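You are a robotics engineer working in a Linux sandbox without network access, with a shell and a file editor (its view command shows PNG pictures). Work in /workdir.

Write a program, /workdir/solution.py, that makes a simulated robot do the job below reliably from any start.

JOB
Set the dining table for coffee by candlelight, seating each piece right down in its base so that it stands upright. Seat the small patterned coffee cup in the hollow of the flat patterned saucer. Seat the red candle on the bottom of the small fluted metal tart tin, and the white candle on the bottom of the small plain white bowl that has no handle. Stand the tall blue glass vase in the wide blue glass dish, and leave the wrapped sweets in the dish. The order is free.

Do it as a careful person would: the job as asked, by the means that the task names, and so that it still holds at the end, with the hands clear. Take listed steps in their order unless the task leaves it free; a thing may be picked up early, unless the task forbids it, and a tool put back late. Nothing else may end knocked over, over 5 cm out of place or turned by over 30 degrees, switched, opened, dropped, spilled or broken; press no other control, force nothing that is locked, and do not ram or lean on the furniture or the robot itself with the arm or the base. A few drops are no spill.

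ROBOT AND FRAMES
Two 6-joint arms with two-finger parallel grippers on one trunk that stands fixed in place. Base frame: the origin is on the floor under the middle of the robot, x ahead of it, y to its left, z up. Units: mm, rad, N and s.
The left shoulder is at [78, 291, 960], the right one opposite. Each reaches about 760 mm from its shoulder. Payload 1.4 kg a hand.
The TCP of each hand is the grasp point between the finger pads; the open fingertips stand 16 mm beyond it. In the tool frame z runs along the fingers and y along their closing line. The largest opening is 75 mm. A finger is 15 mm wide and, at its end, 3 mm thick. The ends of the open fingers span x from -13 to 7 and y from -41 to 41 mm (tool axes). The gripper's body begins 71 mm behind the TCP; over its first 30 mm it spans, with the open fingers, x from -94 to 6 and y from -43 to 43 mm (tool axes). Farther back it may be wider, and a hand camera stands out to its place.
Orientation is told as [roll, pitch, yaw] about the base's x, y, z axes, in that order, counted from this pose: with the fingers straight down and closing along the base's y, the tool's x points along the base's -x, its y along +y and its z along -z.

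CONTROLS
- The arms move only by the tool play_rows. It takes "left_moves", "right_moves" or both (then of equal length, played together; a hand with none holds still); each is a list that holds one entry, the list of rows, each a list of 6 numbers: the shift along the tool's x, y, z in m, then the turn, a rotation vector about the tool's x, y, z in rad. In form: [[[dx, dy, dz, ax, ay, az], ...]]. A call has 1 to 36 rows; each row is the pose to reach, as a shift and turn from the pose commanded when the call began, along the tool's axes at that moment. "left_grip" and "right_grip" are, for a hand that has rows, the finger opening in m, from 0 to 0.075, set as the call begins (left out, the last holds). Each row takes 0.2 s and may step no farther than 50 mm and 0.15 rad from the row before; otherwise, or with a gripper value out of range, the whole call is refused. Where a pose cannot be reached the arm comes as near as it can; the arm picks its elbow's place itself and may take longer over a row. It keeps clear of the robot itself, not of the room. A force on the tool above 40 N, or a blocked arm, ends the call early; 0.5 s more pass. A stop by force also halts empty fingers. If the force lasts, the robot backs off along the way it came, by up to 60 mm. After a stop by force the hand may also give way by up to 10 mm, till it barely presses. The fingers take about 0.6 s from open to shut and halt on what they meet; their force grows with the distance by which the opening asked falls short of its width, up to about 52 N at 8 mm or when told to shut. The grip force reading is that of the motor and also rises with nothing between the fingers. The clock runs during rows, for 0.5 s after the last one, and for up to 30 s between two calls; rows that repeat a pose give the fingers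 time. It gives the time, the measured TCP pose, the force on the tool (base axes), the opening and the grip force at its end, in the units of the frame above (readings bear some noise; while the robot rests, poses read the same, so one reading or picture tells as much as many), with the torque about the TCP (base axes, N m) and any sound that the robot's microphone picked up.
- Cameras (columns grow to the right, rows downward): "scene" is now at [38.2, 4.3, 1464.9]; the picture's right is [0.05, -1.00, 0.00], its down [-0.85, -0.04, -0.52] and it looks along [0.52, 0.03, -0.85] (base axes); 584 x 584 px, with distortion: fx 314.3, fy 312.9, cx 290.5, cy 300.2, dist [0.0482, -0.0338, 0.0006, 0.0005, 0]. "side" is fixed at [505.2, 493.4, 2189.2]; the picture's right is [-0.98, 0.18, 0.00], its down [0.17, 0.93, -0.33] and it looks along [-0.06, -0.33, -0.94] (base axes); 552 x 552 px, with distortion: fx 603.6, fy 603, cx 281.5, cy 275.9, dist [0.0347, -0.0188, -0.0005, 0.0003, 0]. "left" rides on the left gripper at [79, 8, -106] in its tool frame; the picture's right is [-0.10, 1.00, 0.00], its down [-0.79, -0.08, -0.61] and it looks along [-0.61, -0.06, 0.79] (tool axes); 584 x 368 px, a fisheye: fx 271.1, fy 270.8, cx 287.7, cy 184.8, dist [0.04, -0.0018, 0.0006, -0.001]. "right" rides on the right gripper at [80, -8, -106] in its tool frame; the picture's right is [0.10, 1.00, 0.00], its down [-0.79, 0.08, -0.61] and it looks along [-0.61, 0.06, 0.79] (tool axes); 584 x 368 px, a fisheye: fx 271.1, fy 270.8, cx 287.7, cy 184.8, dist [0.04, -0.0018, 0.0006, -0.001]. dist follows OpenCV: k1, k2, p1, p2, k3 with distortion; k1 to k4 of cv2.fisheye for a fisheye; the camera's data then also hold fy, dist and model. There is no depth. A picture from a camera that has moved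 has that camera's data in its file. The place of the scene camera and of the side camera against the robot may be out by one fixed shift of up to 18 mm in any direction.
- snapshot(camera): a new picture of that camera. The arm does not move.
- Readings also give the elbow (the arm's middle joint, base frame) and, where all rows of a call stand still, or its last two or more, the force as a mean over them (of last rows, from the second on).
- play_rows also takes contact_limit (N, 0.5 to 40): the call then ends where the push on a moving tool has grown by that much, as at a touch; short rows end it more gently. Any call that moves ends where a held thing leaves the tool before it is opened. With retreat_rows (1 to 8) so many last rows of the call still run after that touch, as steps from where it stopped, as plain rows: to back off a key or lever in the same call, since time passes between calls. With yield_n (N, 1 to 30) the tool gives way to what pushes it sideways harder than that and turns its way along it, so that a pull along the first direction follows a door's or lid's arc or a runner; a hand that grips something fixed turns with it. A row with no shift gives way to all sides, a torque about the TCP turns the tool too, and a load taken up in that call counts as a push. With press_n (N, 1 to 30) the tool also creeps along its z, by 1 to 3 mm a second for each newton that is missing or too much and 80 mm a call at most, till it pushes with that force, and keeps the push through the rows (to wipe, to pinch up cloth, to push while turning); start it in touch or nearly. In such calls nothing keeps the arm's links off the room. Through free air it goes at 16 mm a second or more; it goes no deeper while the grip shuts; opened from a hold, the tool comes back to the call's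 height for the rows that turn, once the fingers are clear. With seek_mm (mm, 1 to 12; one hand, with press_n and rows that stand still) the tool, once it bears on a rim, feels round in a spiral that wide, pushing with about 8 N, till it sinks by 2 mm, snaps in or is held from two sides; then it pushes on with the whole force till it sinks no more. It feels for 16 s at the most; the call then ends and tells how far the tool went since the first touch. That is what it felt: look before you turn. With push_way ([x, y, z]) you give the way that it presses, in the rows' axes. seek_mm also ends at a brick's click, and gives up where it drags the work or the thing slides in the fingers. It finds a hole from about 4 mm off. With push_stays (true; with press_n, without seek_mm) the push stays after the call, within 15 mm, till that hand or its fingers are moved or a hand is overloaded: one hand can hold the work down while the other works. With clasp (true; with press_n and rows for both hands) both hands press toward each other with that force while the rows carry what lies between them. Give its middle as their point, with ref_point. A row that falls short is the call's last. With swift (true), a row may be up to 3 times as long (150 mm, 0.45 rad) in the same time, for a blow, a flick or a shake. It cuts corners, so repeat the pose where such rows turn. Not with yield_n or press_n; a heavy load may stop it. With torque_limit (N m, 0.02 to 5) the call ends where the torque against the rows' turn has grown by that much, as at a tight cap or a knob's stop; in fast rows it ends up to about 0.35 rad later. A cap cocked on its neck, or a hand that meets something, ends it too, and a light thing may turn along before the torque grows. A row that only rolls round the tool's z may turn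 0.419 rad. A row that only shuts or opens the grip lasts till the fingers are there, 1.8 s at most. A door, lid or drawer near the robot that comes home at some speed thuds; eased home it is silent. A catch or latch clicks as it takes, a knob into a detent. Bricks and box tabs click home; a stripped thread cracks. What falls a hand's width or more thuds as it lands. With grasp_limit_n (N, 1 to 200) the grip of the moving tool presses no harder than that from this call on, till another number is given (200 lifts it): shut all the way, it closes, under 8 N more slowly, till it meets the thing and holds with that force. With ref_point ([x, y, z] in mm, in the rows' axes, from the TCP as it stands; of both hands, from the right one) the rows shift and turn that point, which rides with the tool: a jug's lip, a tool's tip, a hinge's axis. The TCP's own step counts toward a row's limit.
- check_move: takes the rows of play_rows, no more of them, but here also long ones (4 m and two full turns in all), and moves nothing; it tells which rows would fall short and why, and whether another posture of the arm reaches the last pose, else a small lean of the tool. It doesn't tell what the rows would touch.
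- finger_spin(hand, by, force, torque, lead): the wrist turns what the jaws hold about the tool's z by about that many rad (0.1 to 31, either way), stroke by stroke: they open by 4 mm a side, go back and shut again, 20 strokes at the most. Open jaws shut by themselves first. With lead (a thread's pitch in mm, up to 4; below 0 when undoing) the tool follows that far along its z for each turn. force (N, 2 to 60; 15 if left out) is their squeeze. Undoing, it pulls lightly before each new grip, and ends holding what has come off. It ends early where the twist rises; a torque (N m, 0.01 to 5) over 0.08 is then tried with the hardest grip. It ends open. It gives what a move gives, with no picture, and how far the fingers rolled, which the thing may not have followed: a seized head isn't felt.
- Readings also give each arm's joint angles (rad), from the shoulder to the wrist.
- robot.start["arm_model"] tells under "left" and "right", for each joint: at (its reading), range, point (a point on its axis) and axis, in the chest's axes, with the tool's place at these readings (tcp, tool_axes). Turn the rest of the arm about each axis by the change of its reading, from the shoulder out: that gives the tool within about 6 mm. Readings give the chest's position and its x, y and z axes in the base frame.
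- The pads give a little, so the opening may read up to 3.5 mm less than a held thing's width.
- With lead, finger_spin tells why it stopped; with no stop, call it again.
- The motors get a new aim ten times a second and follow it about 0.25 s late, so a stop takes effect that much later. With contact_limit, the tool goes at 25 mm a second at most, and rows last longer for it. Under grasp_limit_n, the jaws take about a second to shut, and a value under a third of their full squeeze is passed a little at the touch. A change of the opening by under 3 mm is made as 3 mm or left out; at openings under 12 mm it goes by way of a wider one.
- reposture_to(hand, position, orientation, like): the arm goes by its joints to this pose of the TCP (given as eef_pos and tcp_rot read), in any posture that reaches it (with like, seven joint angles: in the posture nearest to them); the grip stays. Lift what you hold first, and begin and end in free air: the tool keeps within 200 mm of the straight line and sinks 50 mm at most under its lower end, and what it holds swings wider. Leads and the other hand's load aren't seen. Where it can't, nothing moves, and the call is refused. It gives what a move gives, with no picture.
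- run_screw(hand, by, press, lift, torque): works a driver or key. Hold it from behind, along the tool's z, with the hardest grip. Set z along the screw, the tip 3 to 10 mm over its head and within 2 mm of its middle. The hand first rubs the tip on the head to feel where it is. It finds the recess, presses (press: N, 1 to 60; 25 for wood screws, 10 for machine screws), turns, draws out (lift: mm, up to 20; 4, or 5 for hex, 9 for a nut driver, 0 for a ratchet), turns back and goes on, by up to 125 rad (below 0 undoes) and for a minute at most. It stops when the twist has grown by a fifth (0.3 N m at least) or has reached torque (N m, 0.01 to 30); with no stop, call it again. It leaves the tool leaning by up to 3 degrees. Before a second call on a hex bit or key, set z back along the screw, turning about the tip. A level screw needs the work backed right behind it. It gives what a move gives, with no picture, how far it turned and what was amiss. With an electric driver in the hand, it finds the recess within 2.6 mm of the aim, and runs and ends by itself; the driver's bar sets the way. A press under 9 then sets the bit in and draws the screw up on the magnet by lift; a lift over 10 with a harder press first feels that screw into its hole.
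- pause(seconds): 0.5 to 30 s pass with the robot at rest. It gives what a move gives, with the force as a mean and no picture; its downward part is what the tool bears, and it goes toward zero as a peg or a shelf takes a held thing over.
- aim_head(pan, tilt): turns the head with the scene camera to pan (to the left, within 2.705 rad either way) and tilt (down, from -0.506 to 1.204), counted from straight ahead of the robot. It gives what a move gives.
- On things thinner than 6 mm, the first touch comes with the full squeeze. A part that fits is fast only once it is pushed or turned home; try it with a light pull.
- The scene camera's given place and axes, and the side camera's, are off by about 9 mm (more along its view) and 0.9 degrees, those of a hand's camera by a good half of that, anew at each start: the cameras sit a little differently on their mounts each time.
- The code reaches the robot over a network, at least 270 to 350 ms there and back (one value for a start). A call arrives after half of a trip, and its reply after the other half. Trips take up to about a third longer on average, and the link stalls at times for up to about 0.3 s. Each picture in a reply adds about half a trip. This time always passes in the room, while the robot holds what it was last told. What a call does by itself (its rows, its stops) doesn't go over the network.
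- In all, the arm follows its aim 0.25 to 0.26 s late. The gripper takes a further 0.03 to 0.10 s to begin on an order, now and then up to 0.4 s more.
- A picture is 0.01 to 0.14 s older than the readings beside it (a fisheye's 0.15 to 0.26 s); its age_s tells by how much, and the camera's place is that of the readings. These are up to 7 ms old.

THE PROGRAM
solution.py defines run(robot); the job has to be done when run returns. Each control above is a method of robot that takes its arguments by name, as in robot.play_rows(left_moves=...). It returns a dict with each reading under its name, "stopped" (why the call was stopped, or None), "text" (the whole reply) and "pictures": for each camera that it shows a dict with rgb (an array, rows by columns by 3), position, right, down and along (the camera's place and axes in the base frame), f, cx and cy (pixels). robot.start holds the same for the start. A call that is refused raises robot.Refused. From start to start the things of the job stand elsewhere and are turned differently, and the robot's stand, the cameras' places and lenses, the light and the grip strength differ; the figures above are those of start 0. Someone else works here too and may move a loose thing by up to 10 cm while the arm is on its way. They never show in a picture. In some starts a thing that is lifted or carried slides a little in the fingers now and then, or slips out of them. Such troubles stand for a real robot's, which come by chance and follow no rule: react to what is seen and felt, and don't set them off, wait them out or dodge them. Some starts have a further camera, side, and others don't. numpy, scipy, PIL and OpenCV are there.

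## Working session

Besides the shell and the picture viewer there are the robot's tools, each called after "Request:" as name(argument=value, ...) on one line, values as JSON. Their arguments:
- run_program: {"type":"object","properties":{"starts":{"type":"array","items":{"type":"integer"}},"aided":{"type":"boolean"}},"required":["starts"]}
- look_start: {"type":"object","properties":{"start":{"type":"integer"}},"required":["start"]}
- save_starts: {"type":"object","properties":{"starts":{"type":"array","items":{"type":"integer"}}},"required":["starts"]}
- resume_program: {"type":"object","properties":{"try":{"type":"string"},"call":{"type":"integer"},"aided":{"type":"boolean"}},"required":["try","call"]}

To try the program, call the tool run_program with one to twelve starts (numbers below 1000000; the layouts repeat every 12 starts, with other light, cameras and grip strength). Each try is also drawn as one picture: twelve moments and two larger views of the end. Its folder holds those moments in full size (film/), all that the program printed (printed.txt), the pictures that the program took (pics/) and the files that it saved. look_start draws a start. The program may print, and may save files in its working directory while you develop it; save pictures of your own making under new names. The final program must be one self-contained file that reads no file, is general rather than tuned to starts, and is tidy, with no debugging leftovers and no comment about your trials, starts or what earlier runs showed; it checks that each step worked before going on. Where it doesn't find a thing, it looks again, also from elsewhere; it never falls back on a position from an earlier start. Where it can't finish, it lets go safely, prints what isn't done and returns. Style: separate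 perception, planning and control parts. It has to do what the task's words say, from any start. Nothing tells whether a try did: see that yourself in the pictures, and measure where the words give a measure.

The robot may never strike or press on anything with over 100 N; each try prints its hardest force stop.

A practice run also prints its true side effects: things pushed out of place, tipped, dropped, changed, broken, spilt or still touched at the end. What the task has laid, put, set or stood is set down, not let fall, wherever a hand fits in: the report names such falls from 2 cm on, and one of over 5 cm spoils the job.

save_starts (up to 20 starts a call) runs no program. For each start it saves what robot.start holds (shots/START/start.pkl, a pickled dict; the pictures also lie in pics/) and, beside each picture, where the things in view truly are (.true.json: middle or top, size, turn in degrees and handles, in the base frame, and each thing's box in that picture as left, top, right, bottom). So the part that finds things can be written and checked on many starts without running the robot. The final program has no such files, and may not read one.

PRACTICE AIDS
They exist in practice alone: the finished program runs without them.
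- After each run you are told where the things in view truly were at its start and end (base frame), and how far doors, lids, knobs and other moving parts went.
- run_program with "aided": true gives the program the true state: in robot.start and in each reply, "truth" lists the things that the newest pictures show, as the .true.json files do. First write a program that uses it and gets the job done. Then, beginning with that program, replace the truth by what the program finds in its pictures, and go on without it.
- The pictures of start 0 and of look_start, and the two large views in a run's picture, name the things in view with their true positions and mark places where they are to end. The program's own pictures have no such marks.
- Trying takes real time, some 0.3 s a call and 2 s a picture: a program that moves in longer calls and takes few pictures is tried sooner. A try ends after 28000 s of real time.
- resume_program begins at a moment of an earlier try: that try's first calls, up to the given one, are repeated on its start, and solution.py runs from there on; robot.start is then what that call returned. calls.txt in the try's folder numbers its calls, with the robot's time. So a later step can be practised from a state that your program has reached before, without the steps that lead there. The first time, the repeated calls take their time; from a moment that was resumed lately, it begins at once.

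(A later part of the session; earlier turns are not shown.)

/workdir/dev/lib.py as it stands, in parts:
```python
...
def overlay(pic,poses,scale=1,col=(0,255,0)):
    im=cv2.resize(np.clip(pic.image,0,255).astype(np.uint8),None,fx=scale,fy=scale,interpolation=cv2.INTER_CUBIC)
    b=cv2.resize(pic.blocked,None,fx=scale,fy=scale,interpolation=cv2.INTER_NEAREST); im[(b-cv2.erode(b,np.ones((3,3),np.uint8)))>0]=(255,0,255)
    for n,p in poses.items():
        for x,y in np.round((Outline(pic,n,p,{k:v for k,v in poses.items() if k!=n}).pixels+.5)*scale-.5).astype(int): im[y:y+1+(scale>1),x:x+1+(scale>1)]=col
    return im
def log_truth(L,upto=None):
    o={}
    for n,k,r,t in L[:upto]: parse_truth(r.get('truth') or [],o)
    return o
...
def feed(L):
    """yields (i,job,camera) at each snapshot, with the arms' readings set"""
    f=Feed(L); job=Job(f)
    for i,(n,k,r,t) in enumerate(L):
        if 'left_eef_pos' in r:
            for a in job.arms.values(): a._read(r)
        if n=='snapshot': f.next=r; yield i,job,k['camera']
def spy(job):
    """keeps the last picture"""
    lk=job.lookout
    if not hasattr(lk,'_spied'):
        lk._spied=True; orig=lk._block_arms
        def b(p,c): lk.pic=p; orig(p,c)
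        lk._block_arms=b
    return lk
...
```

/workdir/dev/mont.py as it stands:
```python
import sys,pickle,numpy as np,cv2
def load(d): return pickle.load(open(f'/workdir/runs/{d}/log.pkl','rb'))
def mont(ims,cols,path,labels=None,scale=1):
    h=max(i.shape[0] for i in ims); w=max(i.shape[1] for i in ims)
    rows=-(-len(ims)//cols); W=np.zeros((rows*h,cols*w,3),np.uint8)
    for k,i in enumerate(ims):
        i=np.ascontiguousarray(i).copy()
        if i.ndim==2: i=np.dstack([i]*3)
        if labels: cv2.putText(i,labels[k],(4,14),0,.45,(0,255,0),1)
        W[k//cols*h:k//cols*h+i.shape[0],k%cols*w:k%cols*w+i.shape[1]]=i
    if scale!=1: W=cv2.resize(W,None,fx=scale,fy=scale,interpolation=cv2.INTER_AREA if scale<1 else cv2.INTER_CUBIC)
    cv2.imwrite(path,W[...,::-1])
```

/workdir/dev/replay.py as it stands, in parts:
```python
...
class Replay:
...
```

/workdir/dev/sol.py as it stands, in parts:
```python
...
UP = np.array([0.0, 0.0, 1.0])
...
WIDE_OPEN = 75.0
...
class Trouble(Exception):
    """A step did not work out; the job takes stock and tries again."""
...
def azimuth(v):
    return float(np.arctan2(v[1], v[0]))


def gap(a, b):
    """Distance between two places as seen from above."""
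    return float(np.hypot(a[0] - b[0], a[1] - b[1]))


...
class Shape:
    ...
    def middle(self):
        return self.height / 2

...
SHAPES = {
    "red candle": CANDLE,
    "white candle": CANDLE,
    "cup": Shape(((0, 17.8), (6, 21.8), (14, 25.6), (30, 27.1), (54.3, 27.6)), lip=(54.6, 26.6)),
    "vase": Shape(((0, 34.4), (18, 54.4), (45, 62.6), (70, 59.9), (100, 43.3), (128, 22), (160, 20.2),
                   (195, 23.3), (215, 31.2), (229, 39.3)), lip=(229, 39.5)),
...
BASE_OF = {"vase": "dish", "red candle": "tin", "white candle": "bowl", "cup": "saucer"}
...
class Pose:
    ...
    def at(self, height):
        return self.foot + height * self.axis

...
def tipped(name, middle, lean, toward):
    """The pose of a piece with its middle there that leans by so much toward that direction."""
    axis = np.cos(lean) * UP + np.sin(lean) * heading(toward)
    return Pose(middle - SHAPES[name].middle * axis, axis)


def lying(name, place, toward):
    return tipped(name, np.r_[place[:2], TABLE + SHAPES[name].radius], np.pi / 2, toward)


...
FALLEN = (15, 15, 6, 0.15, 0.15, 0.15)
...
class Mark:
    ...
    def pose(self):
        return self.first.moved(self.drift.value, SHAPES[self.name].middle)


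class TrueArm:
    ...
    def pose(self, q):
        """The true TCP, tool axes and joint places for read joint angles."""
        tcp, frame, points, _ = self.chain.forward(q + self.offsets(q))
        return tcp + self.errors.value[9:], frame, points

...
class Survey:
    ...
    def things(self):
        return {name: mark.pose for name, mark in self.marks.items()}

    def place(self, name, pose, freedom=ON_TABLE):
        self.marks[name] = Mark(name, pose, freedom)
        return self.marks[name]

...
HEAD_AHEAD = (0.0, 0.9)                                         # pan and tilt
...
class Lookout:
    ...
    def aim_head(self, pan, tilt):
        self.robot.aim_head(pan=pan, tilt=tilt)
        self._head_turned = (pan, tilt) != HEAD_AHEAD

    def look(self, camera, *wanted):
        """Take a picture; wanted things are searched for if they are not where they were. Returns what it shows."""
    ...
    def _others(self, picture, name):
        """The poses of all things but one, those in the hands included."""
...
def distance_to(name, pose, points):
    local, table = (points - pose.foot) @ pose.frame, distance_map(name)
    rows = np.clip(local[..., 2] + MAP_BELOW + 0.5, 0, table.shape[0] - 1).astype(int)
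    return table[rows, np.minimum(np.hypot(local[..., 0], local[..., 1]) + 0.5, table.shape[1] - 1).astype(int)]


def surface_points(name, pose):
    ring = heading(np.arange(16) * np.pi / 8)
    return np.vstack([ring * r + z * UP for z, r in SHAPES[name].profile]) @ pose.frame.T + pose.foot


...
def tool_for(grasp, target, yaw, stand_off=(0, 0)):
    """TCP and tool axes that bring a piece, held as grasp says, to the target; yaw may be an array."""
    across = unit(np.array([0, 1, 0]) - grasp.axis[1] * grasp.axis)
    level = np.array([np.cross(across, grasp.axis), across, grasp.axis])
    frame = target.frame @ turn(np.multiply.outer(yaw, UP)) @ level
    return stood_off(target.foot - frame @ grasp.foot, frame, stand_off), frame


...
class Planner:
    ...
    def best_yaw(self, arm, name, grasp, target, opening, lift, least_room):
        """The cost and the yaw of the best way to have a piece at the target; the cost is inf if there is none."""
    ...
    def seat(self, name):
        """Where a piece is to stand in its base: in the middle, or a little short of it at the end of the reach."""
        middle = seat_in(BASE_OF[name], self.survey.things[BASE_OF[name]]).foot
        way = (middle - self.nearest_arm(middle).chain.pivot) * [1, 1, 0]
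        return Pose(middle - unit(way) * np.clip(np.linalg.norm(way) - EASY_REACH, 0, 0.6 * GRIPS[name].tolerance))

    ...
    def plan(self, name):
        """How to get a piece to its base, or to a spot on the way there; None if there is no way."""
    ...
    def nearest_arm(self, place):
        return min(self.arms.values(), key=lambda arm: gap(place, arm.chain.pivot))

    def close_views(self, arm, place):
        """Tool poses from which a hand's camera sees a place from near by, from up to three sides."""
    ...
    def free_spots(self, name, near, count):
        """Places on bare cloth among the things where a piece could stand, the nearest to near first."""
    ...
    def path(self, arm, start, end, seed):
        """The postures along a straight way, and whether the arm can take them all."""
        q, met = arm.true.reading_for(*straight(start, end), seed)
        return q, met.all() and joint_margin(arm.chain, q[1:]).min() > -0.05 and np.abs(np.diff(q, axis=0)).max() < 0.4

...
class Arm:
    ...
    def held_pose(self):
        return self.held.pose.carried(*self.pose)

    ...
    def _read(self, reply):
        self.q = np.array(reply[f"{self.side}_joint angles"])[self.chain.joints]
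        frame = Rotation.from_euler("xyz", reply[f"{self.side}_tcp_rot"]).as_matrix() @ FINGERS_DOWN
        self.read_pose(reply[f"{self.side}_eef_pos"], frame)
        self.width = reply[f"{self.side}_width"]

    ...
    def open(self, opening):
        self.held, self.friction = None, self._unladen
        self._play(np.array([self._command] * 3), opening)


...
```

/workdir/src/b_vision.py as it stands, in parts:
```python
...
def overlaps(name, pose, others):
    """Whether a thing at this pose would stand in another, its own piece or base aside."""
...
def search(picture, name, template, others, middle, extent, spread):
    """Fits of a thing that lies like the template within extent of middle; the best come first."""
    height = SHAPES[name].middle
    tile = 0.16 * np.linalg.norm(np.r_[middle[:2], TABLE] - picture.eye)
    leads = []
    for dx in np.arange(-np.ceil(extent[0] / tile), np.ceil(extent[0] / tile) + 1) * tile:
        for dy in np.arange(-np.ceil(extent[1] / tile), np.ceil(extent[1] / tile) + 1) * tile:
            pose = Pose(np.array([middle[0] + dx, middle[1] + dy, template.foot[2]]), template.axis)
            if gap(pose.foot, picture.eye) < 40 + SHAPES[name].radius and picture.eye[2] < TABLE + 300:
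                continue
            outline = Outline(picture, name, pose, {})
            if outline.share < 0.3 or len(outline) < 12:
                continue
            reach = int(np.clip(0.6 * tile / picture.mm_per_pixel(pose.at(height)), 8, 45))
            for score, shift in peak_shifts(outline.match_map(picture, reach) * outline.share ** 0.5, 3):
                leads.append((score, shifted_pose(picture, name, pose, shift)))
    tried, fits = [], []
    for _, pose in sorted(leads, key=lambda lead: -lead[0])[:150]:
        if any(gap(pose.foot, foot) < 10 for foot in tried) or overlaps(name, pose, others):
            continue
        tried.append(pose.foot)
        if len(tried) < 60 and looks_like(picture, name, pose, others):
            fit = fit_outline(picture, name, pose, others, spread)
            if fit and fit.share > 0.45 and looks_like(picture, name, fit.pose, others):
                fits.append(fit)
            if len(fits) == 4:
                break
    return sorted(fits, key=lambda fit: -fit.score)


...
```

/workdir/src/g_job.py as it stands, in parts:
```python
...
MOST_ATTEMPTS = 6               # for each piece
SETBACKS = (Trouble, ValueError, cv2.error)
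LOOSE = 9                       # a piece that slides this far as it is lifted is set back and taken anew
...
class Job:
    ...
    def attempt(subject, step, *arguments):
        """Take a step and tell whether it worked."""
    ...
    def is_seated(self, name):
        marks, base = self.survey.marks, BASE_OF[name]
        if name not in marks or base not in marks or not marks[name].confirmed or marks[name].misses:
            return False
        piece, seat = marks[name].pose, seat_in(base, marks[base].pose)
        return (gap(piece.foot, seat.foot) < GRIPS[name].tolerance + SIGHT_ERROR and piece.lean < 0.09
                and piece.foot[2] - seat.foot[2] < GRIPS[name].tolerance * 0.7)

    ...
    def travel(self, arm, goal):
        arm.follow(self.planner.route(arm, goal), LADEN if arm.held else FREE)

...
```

View /workdir/view/a.png

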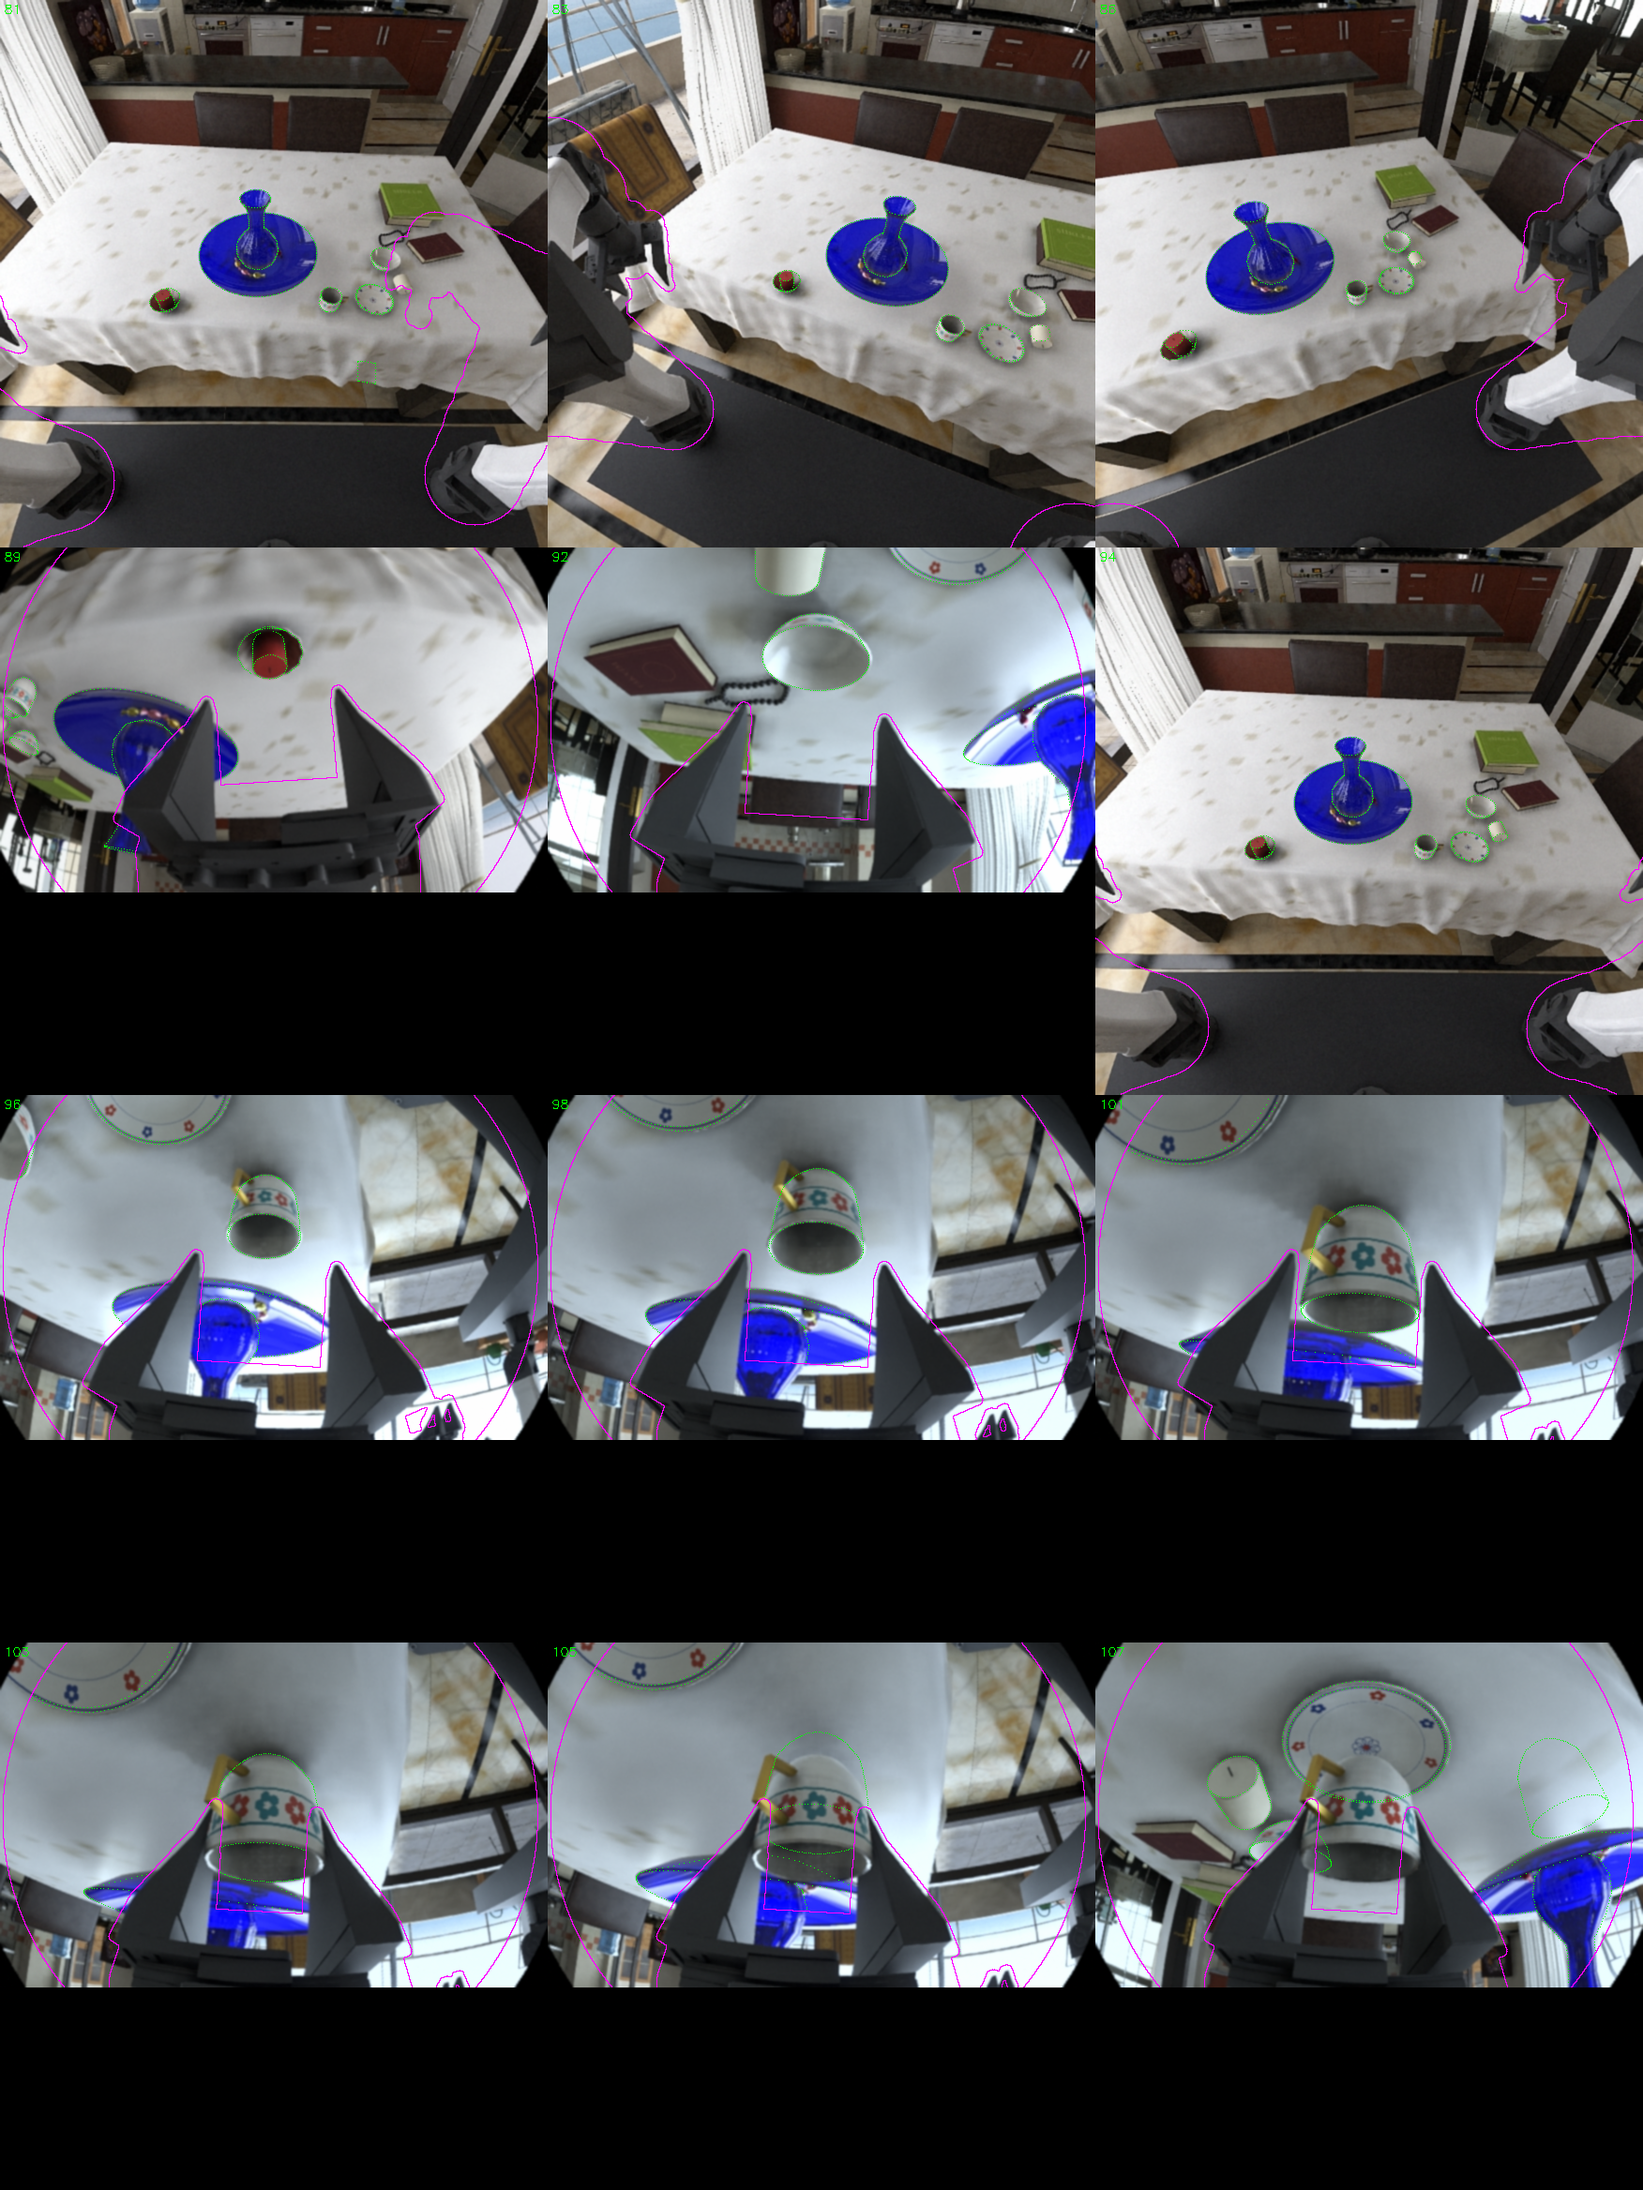

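```bash
cd /workdir/dev; export OMP_NUM_THREADS=1; cat > t30.py <<'EOF'
"""planner coverage for fallen pieces"""
from lib import *
import time
rng=np.random.default_rng(int(sys.argv[3]) if len(sys.argv)>3 else 0); tot=ok=0
for s in range(int(sys.argv[1]),int(sys.argv[2])):
    L=load(f'004_start{s}')
    for i,job,cam in feed(L):
        job.lookout.look(cam,*(SHAPES if cam=='scene' else ()))
    job.survey.place('vase',job.planner.seat('vase'))
    for n in ('red candle','white candle','cup'):
        b=BASE_OF[n]; home=job.survey.things[n]; base=job.survey.things[b]
        for kind in ('base','table'):
            az=rng.uniform(-np.pi,np.pi)
            if kind=='base':
                z={'tin':843,'bowl':849,'saucer':849}[b]; pose=tipped(n,np.r_[base.foot[:2]+rng.normal(0,3,2),z],np.radians(86 if b!='bowl' else 70),az)
            else:
                for _ in range(100):
                    c=home.foot+rng.uniform(0,1)*(base.foot-home.foot)+rng.normal(0,15,3); pose=lying(n,c,az)
                    if all(distance_to(o,p,surface_points(n,pose)).min()>0 and gap(c,p.foot)>SHAPES[o].radius+15 for o,p in job.survey.things.items() if o!=n): break
            job.survey.place(n,pose,FALLEN); t=time.time(); a=job.planner.nearest_arm(pose.foot)
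            line='%d %s %s r%.0f az%.0f v%d:'%(s%12,n[:3],kind,gap(pose.at(22),a.chain.pivot),np.degrees((az-azimuth(pose.foot-a.chain.pivot)+np.pi)%(2*np.pi)-np.pi),len(job.planner.close_views(a,pose.at(22))))
            tot+=1
            for leg in range(4):
                p=job.planner.plan(n)
                if p is None: line+=' NONE'; break
                line+=' %s s%.0f'%(p.side[0],np.degrees(np.arctan2(p.grasp.axis[0],-p.grasp.axis[2])))+('>%s'%('lie' if p.spot.fallen else 'up') if p.spot else ' ok')
                if not p.spot: ok+=1; break
                job.survey.place(n,p.spot)
            print(line,'%.0fs'%(time.time()-t),flush=True)
        job.survey.place(n,job.planner.seat(n))
print(ok,tot)
EOF
(python3 t30.py 12 16 > /tmp/a.txt 2>&1 &) ; timeout 560 python3 t30.py 16 20 > /tmp/b.txt 2>&1; cat /tmp/a.txt /tmp/b.txt
```

```text
0 red base r416 az51 v3: l s-62 ok 2s
0 red table r464 az175 v3: l s40>up l s-22 ok 12s
0 whi base r575 az47 v3: r s-105>lie r s-62 ok 28s
0 whi table r492 az-179 v3: r s40>up r s-30 ok 11s
0 cup base r431 az-8 v3: r s-120>lie r s-50 ok 30s
0 cup table r457 az-66 v3: r s-120>lie r s-53 ok 28s
1 red base r465 az-46 v3: l s-120>lie l s-62 ok 28s
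1 red table r550 az28 v3: l s-120>lie l s-59 ok 32s
1 whi base r595 az127 v3: r s-59 ok 2s
1 whi table r529 az-132 v3: r s40>up r s-36 ok 11s
1 cup base r474 az163 v3: r s40 ok 1s
1 cup table r463 az132 v3: r s40 ok 1s
2 red base r487 az-54 v3: l s-120>lie l s-62 ok 31s
2 red table r453 az109 v3: l s-59 ok 1s
2 whi base r567 az116 v3: r s-59 ok 1s
2 whi table r538 az-170 v3: r s40>up r s-30 ok 11s
2 cup base r398 az74 v3: r s-53 ok 2s
2 cup table r420 az115 v3: r s-50 ok 2s
3 red base r445 az-178 v3: r s-62 ok 2s
3 red table r419 az-85 v3: l s75>lie l s40>up l s-22 ok 40s
4 red base r412 az47 v3: l s-62 ok 2s
4 red table r424 az172 v3: l s40>up l s-22 ok 13s
4 whi base r705 az119 v1: NONE 1s
4 whi table r545 az-108 v3: r s-62 ok 1s
4 cup base r463 az35 v3: r s-120>lie l s-59 ok 33s
4 cup table r501 az143 v3: r s40 ok 1s
5 red base r454 az7 v3: l s-105>lie l s-59 ok 34s
5 red table r463 az-54 v3: l s-105>lie l s-59 ok 32s
5 whi base r687 az-40 v1: NONE 28s
5 whi table r597 az61 v3: NONE 29s
5 cup base r452 az151 v3: r s40 ok 1s
5 cup table r403 az-128 v3: r s40 ok 1s
6 red base r450 az-83 v3: l s-59 ok 2s
6 red table r483 az144 v3: l s40>up l s-22 ok 11s
6 whi base r636 az-26 v3: r s-120>lie r s-62 ok 31s
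6 whi table r529 az-172 v3: r s40>up r s-46 ok 10s
6 cup base r477 az83 v3: r s-53 ok 2s
6 cup table r420 az78 v3: r s-53 ok 2s
7 red base r408 az44 v3: l s-62 ok 2s
7 red table r441 az180 v3: NONE 1s
7 whi base r661 az-55 v3: r s-105>lie r s-62 ok 29s
7 whi table r509 az138 v3: r s40>up r s-56 ok 10s
7 cup base r388 az122 v3: r s40 ok 2s
7 cup table r425 az173 v3: r s40 ok 1s
20 24
```

```bash
cd /workdir/dev; export OMP_NUM_THREADS=1; tail -n 5 /tmp/a.txt; python3 - <<'EOF'
from lib import *
import collections
R=collections.defaultdict(list)
for d in sorted(glob.glob('/workdir/runs/01[0-3]*')):
    L=load(os.path.basename(d)); 
    for up in (1,len(L)//3,len(L)//2):
        for n,p in log_truth(L,up).items():
            if n[0]!='_': R[n].append(p)
for n,v in R.items(): v=np.array(v); print(n,v.min(0),v.max(0))
EOF
```

```text
3 whi base r592 az149 v3: r s40>up r s-36 ok 11s
3 whi table r537 az-97 v3: r s-62 ok 1s
3 cup base r382 az44 v3: r s-59 ok 2s
3 cup table r409 az176 v3: r s40 ok 1s
24 24
white candle [ 411. -536.  814.] [ 699. -228.  837.]
bowl [ 622. -345.  816.] [ 742. -174.  816.]
cup [ 449.  -278.9  816. ] [568.  -12.7 816. ]
saucer [ 423. -403.  816.] [ 592. -237.  816.]
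red candle [459. 205. 814.] [590. 509. 855.]
tin [459. 206. 815.] [537. 361. 816.]
vase [496. -61. 816.] [772. 512. 842.]
dish [640. -60. 816.] [772. 121. 816.]
```

```bash
cd /workdir; python3 - <<'EOF'
import re
p='src/b_vision.py'; s=open(p).read()
s=s.replace("""        if any(gap(pose.foot, foot) < 10 for foot in tried) or overlaps(name, pose, others):
            continue
""","""        outside = np.any(np.abs(pose.foot[:2] - middle[:2]) > np.add(extent, 30))
        if outside or any(gap(pose.foot, foot) < 10 for foot in tried) or overlaps(name, pose, others):
            continue
""")
open(p,'w').write(s)
p='src/g_job.py'; s=open(p).read()
s=s.replace("SETBACKS = (Trouble, ValueError, cv2.error)","SETBACKS = (Trouble, ValueError, LookupError, cv2.error)")
open(p,'w').write(s)
EOF
cat > dev/x_drop.py <<'EOF'

# scenario: drop one piece on its side, then recover it
def DEV(robot):
    rng=np.random.default_rng(int(abs(robot.start['left_eef_pos'][0]*1000+robot.start['right_eef_pos'][1]*77))%100003)
    name=PIECES[rng.integers(len(PIECES))]; share=rng.choice([0.4,1.0]); job=Job(robot); put=job.put
    def drop(arm,spot):
        job.put=put; held=arm.held; seat=job.planner.seat(name); base=BASE_OF[name]
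        if share<1: seat=job.planner.free_spots(name,(seat.foot+arm.held_pose.foot)/2,1)[0]
        for _ in range(200):
            az=rng.uniform(-np.pi,np.pi)
            target=tipped(name,seat.foot+UP*((SHAPES[base].height-SHAPES[base].seat if share==1 else 0)+SHAPES[name].radius*1.5+8),1.15,az)
            cost,yaw=job.planner.best_yaw(arm,name,held.pose,target,75,(20,0),3)
            if cost<np.inf: break
        print('drop',name,'share',share,'az %.0f'%np.degrees(az),'cost',cost)
        job.travel(arm,tool_for(held.pose,target,yaw)); arm.open(WIDE_OPEN); print('dropped at',len(robot.log))
        raise Trouble('dropped on purpose')
    job.put=drop
    job.lookout.aim_head(*HEAD_AHEAD); job.attempt('survey',job.take_stock)
    for _ in range(MOST_ATTEMPTS):
        job.attempt(name,job.carry,name)
        for arm in job.arms.values(): job.attempt('hand',job.come_free,arm)
        job.attempt('survey',job.take_stock)
        m=job.survey.marks.get(name); print('after',len(robot.log),m and (m.pose.at(22).round(),round(np.degrees(m.pose.lean))),[(x['centre'],x.get('tilt')) for x in robot.log[-1][2].get('truth',[]) if x['name'] in (('coffee cup',) if name=='cup' else ('votive candle',))])
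        if job.is_seated(name): print('SEATED'); break
PIECES=['red candle','white candle','cup']
EOF
dev/build.sh dev dev/x_drop.py
```

```text
2072 solution.py
```

Request:
run_program(starts=[72,73,74,75,78,80], aided=true)

```text
start 72: the program ran to its end; ended at 243 s after 68 calls; force stops 0; side effects: none; picture: runs/014_start72/film.png
truly, at the start (base frame, mm): votive candle middle [518.0, -375.0, 839.0], turned 74.0 degrees; grounds cup top [627.0, -339.0, 825.0], turned 157.0 degrees; coffee cup middle [470.0, -160.0, 843.0], turned -90.0 degrees; coffee saucer top [490.0, -280.0, 822.0], turned -90.0 degrees; votive candle middle [488.0, 400.0, 839.0], turned 100.0 degrees; tart tin top [470.0, 300.0, 820.0], turned -90.0 degrees; blue glass vase middle [636.0, 422.0, 931.0], turned 76.0 degrees; blue dish top [640.0, 50.0, 822.0], turned -90.0 degrees; coffee saucer middle [490.0, -280.0, 825.0], turned -90.0 degrees; tart tin middle [470.0, 300.0, 830.0], turned -90.0 degrees; wrapped sweet middle [571.0, 52.0, 829.0], turned -92.0 degrees; wrapped sweet middle [584.0, 90.0, 829.0], turned -126.0 degrees; wrapped sweet middle [616.0, 115.0, 829.0], turned -160.0 degrees; grounds cup middle [627.0, -339.0, 835.0], turned 157.0 degrees; blue glass dish middle [640.0, 50.0, 846.0], turned -90.0 degrees; wrapped sweet middle [669.0, -13.0, 829.0], turned 25.0 degrees
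truly, at the end (base frame, mm): votive candle middle [518.0, -375.0, 839.0], turned 74.0 degrees; grounds cup top [627.0, -339.0, 825.0], turned 157.0 degrees; coffee cup middle [511.0, -188.0, 845.0], turned 153.0 degrees; coffee saucer top [490.0, -280.0, 822.0], turned -90.0 degrees; votive candle middle [488.0, 400.0, 839.0], turned 100.0 degrees; tart tin top [470.0, 300.0, 820.0], turned -90.0 degrees; blue glass vase middle [636.0, 422.0, 931.0], turned 76.0 degrees; blue dish top [640.0, 50.0, 822.0], turned -90.0 degrees; tart tin middle [470.0, 300.0, 830.0], turned -90.0 degrees; coffee saucer middle [490.0, -280.0, 825.0], turned -90.0 degrees
drop cup share 0.4 az -105 cost 6.855768594301951
dropped at 24
[24] cup: dropped on purpose
after 29 (array([ 526., -180.,  845.]), 88) [([511.0, -188.0, 845.0], 86)]
[35] cup: it does not show how it lies
after 37 (array([198., 129., 845.]), 99) [([511.0, -188.0, 845.0], 86)]
[43] cup: it does not show how it lies
after 45 (array([259.,  29., 843.]), 97) [([511.0, -188.0, 845.0], 86)]
[51] cup: it does not show how it lies
after 53 (array([ 525., -184.,  842.]), 88) [([511.0, -188.0, 845.0], 86)]
[59] cup: no hand can take it to its base
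after 61 (array([ 526., -186.,  840.]), 86) [([511.0, -188.0, 845.0], 86)]
[67] cup: no hand can take it to its base
after 69 (array([ 526., -186.,  840.]), 86) [([511.0, -188.0, 845.0], 86)]
calls 69 cpu 81 real 1281

start 73: the program ran to its end; ended at 242 s after 96 calls; force stops 0; side effects: none; picture: runs/014_start73/film.png
truly, at the start (base frame, mm): votive candle middle [420.0, -479.0, 839.0], turned -171.0 degrees; grounds cup top [646.0, -195.0, 825.0], turned 169.0 degrees; coffee cup middle [483.0, -234.0, 843.0], turned 124.0 degrees; coffee saucer top [522.0, -368.0, 822.0], turned -79.0 degrees; votive candle middle [577.0, 460.0, 839.0], turned -27.0 degrees; tart tin top [531.0, 334.0, 820.0], turned 78.0 degrees; blue glass vase middle [681.0, 333.0, 931.0], turned 148.0 degrees; blue dish top [640.0, 50.0, 822.0], turned -90.0 degrees; coffee saucer middle [522.0, -368.0, 825.0], turned -79.0 degrees; wrapped sweet middle [571.0, 52.0, 829.0], turned -92.0 degrees; wrapped sweet middle [584.0, 91.0, 829.0], turned -126.0 degrees; wrapped sweet middle [616.0, 115.0, 829.0], turned -160.0 degrees; tart tin middle [531.0, 334.0, 830.0], turned 78.0 degrees; blue glass dish middle [640.0, 50.0, 846.0], turned -90.0 degrees
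truly, at the end (base frame, mm): votive candle middle [420.0, -479.0, 839.0], turned -171.0 degrees; grounds cup top [646.0, -195.0, 825.0], turned 169.0 degrees; coffee cup middle [483.0, -234.0, 843.0], turned 124.0 degrees; coffee saucer top [522.0, -368.0, 822.0], turned -79.0 degrees; votive candle middle [533.0, 336.0, 843.0], turned -15.0 degrees; tart tin top [532.0, 336.0, 820.0], turned 79.0 degrees; blue glass vase middle [681.0, 333.0, 931.0], turned 148.0 degrees; blue dish top [640.0, 50.0, 822.0], turned -90.0 degrees; coffee saucer middle [522.0, -368.0, 825.0], turned -79.0 degrees; tart tin middle [532.0, 336.0, 829.0], turned 79.0 degrees
drop red candle share 1.0 az 138 cost 6.733166869472813
dropped at 24
[24] red candle: dropped on purpose
after 29 None [([420.0, -479.0, 839.0], 0), ([532.0, 334.0, 843.0], 82)]
[38] red candle: it does not show how it lies
after 40 None [([420.0, -479.0, 839.0], 0), ([532.0, 334.0, 843.0], 82)]
after 97 (array([522., 339., 843.]), 1) [([420.0, -479.0, 839.0], 0), ([533.0, 336.0, 843.0], 0)]
SEATED
calls 97 cpu 64 real 821

start 74: the program ran to its end; ended at 163 s after 63 calls; force stops 0; side effects: none; picture: runs/014_start74/film.png
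truly, at the start (base frame, mm): votive candle middle [543.0, -413.0, 839.0], turned -41.0 degrees; grounds cup top [622.0, -275.0, 825.0], turned 88.0 degrees; coffee cup middle [459.0, -129.0, 843.0], turned 2.0 degrees; coffee saucer top [456.0, -283.0, 822.0], turned 96.0 degrees; votive candle middle [465.0, 460.0, 839.0], turned -31.0 degrees; tart tin top [536.0, 344.0, 820.0], turned 96.0 degrees; blue glass vase middle [612.0, 498.0, 931.0], turned 50.0 degrees; blue dish top [723.0, 39.0, 822.0], turned 90.0 degrees; coffee saucer middle [456.0, -283.0, 825.0], turned 96.0 degrees; tart tin middle [536.0, 344.0, 830.0], turned 96.0 degrees; wrapped sweet middle [663.0, 73.0, 829.0], turned -120.0 degrees; grounds cup middle [622.0, -275.0, 835.0], turned 88.0 degrees; wrapped sweet middle [694.0, 101.0, 829.0], turned -155.0 degrees
truly, at the end (base frame, mm): votive candle middle [543.0, -413.0, 839.0], turned -41.0 degrees; grounds cup top [622.0, -275.0, 825.0], turned 88.0 degrees; coffee cup middle [459.0, -129.0, 843.0], turned 2.0 degrees; coffee saucer top [456.0, -283.0, 822.0], turned 96.0 degrees; votive candle middle [542.0, 343.0, 843.0], turned -45.0 degrees; tart tin top [541.0, 344.0, 820.0], turned 97.0 degrees; blue glass vase middle [612.0, 498.0, 931.0], turned 50.0 degrees; blue dish top [723.0, 39.0, 822.0], turned 90.0 degrees; coffee saucer middle [456.0, -283.0, 825.0], turned 96.0 degrees; tart tin middle [541.0, 344.0, 829.0], turned 97.0 degrees
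drop red candle share 1.0 az -81 cost 4.252092142638212
dropped at 23
[23] red candle: dropped on purpose
after 28 (array([542., 355., 842.]), 38) [([543.0, -413.0, 839.0], 0), ([541.0, 339.0, 849.0], 58)]
after 64 (array([541., 346., 843.]), 0) [([543.0, -413.0, 839.0], 0), ([542.0, 343.0, 843.0], 0)]
SEATED
calls 64 cpu 36 real 543

start 75: the program ran to its end; ended at 278 s after 103 calls; force stops 0; side effects: none; picture: runs/014_start75/film.png
truly, at the start (base frame, mm): votive candle middle [501.0, -536.0, 839.0], turned 66.0 degrees; grounds cup top [641.0, -306.0, 825.0], turned -15.0 degrees; coffee cup middle [485.0, -276.0, 843.0], turned 4.0 degrees; coffee saucer top [423.0, -403.0, 822.0], turned -85.0 degrees; votive candle middle [486.0, 419.0, 839.0], turned 127.0 degrees; tart tin top [495.0, 218.0, 820.0], turned 58.0 degrees; blue glass vase middle [691.0, 270.0, 931.0], turned 61.0 degrees; blue dish top [772.0, -60.0, 822.0], turned -180.0 degrees; coffee saucer middle [423.0, -403.0, 825.0], turned -85.0 degrees; tart tin middle [495.0, 218.0, 830.0], turned 58.0 degrees; grounds cup middle [641.0, -306.0, 835.0], turned -15.0 degrees
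truly, at the end (base frame, mm): votive candle middle [643.0, -306.0, 848.0], turned 48.0 degrees; grounds cup top [641.0, -306.0, 825.0], turned -14.0 degrees; coffee cup middle [485.0, -276.0, 843.0], turned 4.0 degrees; coffee saucer top [423.0, -403.0, 822.0], turned -85.0 degrees; votive candle middle [486.0, 419.0, 839.0], turned 127.0 degrees; tart tin top [495.0, 218.0, 820.0], turned 58.0 degrees; blue glass vase middle [691.0, 270.0, 931.0], turned 61.0 degrees; blue dish top [772.0, -60.0, 822.0], turned -180.0 degrees; coffee saucer middle [423.0, -403.0, 825.0], turned -85.0 degrees; tart tin middle [495.0, 218.0, 830.0], turned 58.0 degrees
drop white candle share 0.4 az -105 cost 4.482285778824209
dropped at 25
[25] white candle: dropped on purpose
after 30 (array([ 614., -444.,  832.]), 88) [([604.0, -445.0, 836.0], 90), ([486.0, 419.0, 839.0], 0)]
after 67 (array([ 439., -218.,  836.]), 91) [([436.0, -220.0, 836.0], 90), ([486.0, 419.0, 839.0], 0)]
after 104 (array([ 645., -304.,  847.]), 1) [([643.0, -306.0, 848.0], 0), ([486.0, 419.0, 839.0], 0)]
SEATED
calls 104 cpu 69 real 863

start 78: the program ran to its end; ended at 153 s after 59 calls; force stops 0; side effects: none; picture: runs/014_start78/film.png
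truly, at the start (base frame, mm): votive candle middle [474.0, -526.0, 839.0], turned -148.0 degrees; grounds cup top [701.0, -262.0, 825.0], turned 113.0 degrees; coffee cup middle [470.0, -160.0, 843.0], turned -90.0 degrees; coffee saucer top [540.0, -331.0, 822.0], turned -79.0 degrees; votive candle middle [583.0, 487.0, 839.0], turned -55.0 degrees; tart tin top [506.0, 361.0, 820.0], turned -115.0 degrees; blue glass vase middle [723.0, 318.0, 931.0], turned -166.0 degrees; blue dish top [640.0, 50.0, 822.0], turned -90.0 degrees; coffee saucer middle [540.0, -331.0, 825.0], turned -79.0 degrees; wrapped sweet middle [571.0, 52.0, 829.0], turned -92.0 degrees; wrapped sweet middle [584.0, 90.0, 829.0], turned -126.0 degrees; wrapped sweet middle [616.0, 115.0, 829.0], turned -160.0 degrees; tart tin middle [506.0, 361.0, 830.0], turned -115.0 degrees; blue glass dish middle [640.0, 50.0, 846.0], turned -90.0 degrees
truly, at the end (base frame, mm): votive candle middle [474.0, -526.0, 839.0], turned -148.0 degrees; grounds cup top [701.0, -262.0, 825.0], turned 113.0 degrees; coffee cup middle [530.0, -335.0, 849.0], turned -163.0 degrees; coffee saucer top [540.0, -331.0, 822.0], turned -79.0 degrees; votive candle middle [583.0, 487.0, 839.0], turned -55.0 degrees; tart tin top [506.0, 361.0, 820.0], turned -115.0 degrees; blue glass vase middle [723.0, 318.0, 931.0], turned -166.0 degrees; blue dish top [640.0, 50.0, 822.0], turned -90.0 degrees; tart tin middle [506.0, 361.0, 830.0], turned -115.0 degrees; coffee saucer middle [540.0, -331.0, 825.0], turned -79.0 degrees
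drop cup share 1.0 az -116 cost 6.22166720739302
dropped at 24
[24] cup: dropped on purpose
after 29 (array([ 556., -343.,  839.]), 43) [([546.0, -338.0, 858.0], 74)]
after 60 (array([ 535., -331.,  843.]), 1) [([530.0, -335.0, 849.0], 0)]
SEATED
calls 60 cpu 30 real 646

start 80: the program ran to its end; ended at 191 s after 67 calls; force stops 0; side effects: none; picture: runs/014_start80/film.png
truly, at the start (base frame, mm): votive candle middle [581.0, -442.0, 839.0], turned 15.0 degrees; grounds cup top [656.0, -345.0, 825.0], turned 93.0 degrees; coffee cup middle [558.0, -229.0, 843.0], turned 177.0 degrees; coffee saucer top [513.0, -339.0, 822.0], turned 87.0 degrees; votive candle middle [590.0, 445.0, 839.0], turned 63.0 degrees; tart tin top [509.0, 283.0, 820.0], turned -85.0 degrees; blue glass vase middle [735.0, 389.0, 931.0], turned 72.0 degrees; blue dish top [690.0, 0.0, 822.0], turned -90.0 degrees; coffee saucer middle [513.0, -339.0, 825.0], turned 87.0 degrees; tart tin middle [509.0, 283.0, 830.0], turned -85.0 degrees; wrapped sweet middle [621.0, 2.0, 829.0], turned -92.0 degrees; wrapped sweet middle [634.0, 40.0, 829.0], turned -126.0 degrees
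truly, at the end (base frame, mm): votive candle middle [616.0, -399.0, 836.0], turned -162.0 degrees; grounds cup top [656.0, -345.0, 825.0], turned 93.0 degrees; coffee cup middle [558.0, -229.0, 843.0], turned 177.0 degrees; coffee saucer top [513.0, -339.0, 822.0], turned 87.0 degrees; votive candle middle [590.0, 445.0, 839.0], turned 63.0 degrees; tart tin top [509.0, 283.0, 820.0], turned -85.0 degrees; blue glass vase middle [735.0, 389.0, 931.0], turned 72.0 degrees; blue dish top [690.0, 0.0, 822.0], turned -90.0 degrees; coffee saucer middle [513.0, -339.0, 825.0], turned 87.0 degrees; tart tin middle [509.0, 283.0, 830.0], turned -85.0 degrees
drop white candle share 0.4 az 110 cost 5.922072482493411
dropped at 23
[23] white candle: dropped on purpose
after 28 (array([ 620., -392.,  835.]), 86) [([616.0, -399.0, 836.0], 90), ([590.0, 445.0, 839.0], 0)]
[34] white candle: no hand can take it to its base
after 36 (array([ 617., -393.,  836.]), 89) [([616.0, -399.0, 836.0], 90), ([590.0, 445.0, 839.0], 0)]
[42] white candle: no hand can take it to its base
after 44 (array([ 616., -393.,  835.]), 89) [([616.0, -399.0, 836.0], 90), ([590.0, 445.0, 839.0], 0)]
[50] white candle: no hand can take it to its base
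after 52 (array([ 616., -394.,  835.]), 89) [([616.0, -399.0, 836.0], 90), ([590.0, 445.0, 839.0], 0)]
[58] white candle: no hand can take it to its base
after 60 (array([ 616., -394.,  835.]), 89) [([616.0, -399.0, 836.0], 90), ([590.0, 445.0, 839.0], 0)]
[66] white candle: no hand can take it to its base
after 68 (array([ 616., -394.,  835.]), 89) [([616.0, -399.0, 836.0], 90), ([590.0, 445.0, 839.0], 0)]
calls 68 cpu 43 real 624
```

```bash
cd /workdir/dev; export OMP_NUM_THREADS=1; cat > t31.py <<'EOF'
"""t31.py RUN name first last [pics]: replays the drop scenario"""
from replay import *
import sol
d,name,first,last=sys.argv[1],sys.argv[2],int(sys.argv[3]),int(sys.argv[4]); pics=[int(v) for v in sys.argv[5:]]
L=load(d); R=Replay(L); R.stop=min(last,R.stop); job=Job(R); lk=spy(job); look=lk.look; ims=[];lab=[]
def tlook(cam,*w):
    seen=look(cam,*w); i=R.i; m=lk.survey.marks.get(name)
    if i>=first:
        s='%d %s %s'%(i,cam[0],''.join(sorted(n[0] if n!='dish' else 'D' for n in seen)))
        if m: p=m.pose; s+=' mid%s l%.0f az%.0f %s v%s'%(p.at(SHAPES[name].middle),np.degrees(p.lean),np.degrees(azimuth(p.axis)),'rough'*m.rough,np.round(m.votes,2) if np.isscalar(m.votes) else round(np.degrees(lk.handle)))
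        for a in job.arms.values():
            if a.held: p=a.held_pose; s+=' held%s l%.1f in%s'%(p.foot,np.degrees(p.lean),a.held.pose.foot)
        print(s,[(x['centre'],x.get('tilt')) for x in L[i][2].get('truth',[]) if x['name']==('coffee cup' if name=='cup' else 'votive candle') and (name=='cup' or (x['centre'][1]>60)==(name[0]=='r'))])
    if i in pics: ims.append(overlay(lk.pic,lk._others(lk.pic,None))); lab.append(str(i))
    return seen
lk.look=tlook; put=job.put
def drop(arm,spot):
    job.put=put
    while True:
        R.i+=1; n,k,r,t=L[R.i]; arm._read(r)
        if arm.side+'_grip' in k: break
    arm.held=None; arm.friction=arm._unladen; arm._command=arm.q; raise Trouble('dropped')
job.put=drop
try:
    lk.aim_head(*HEAD_AHEAD); job.attempt('survey',job.take_stock)
    for _ in range(6):
        job.attempt(name,job.carry,name)
        for arm in job.arms.values(): job.attempt('hand',job.come_free,arm)
        job.attempt('survey',job.take_stock)
except End as e: print(e)
if ims: mont(ims,3,'../view/a.png',lab)
EOF
python3 t31.py 014_start72 cup 26 58 28 30 32 34 36 54 56 58
```

```text
cup: droppedTraceback (most recent call last):
  File "/workdir/dev/t31.py", line 29, in <module>
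    job.attempt('survey',job.take_stock)
    ~~~~~~~~~~~^^^^^^^^^^^^^^^^^^^^^^^^^
  File "/workdir/dev/sol.py", line 1788, in attempt
    step(*arguments)
    ~~~~^^^^^^^^^^^^
  File "/workdir/dev/sol.py", line 1809, in take_stock
    self.lookout.look("scene", *(name for name in SHAPES if name not in covered))
    ~~~~~~~~~~~~~~~~~^^^^^^^^^^^^^^^^^^^^^^^^^^^^^^^^^^^^^^^^^^^^^^^^^^^^^^^^^^^^
  File "/workdir/dev/t31.py", line 10, in tlook
    if m: p=m.pose; s+=' mid%s l%.0f az%.0f %s v%s'%(p.at(SHAPES[name].middle),np.degrees(p.lean),np.degrees(azimuth(p.axis)),'rough'*m.rough,np.round(m.votes,2) if np.isscalar(m.votes) else round(np.degrees(lk.handle)))
                                                                                                                              ~~~~~~~^~~~~~~~
TypeError: can't multiply sequence by non-int of type 'numpy.bool'
```

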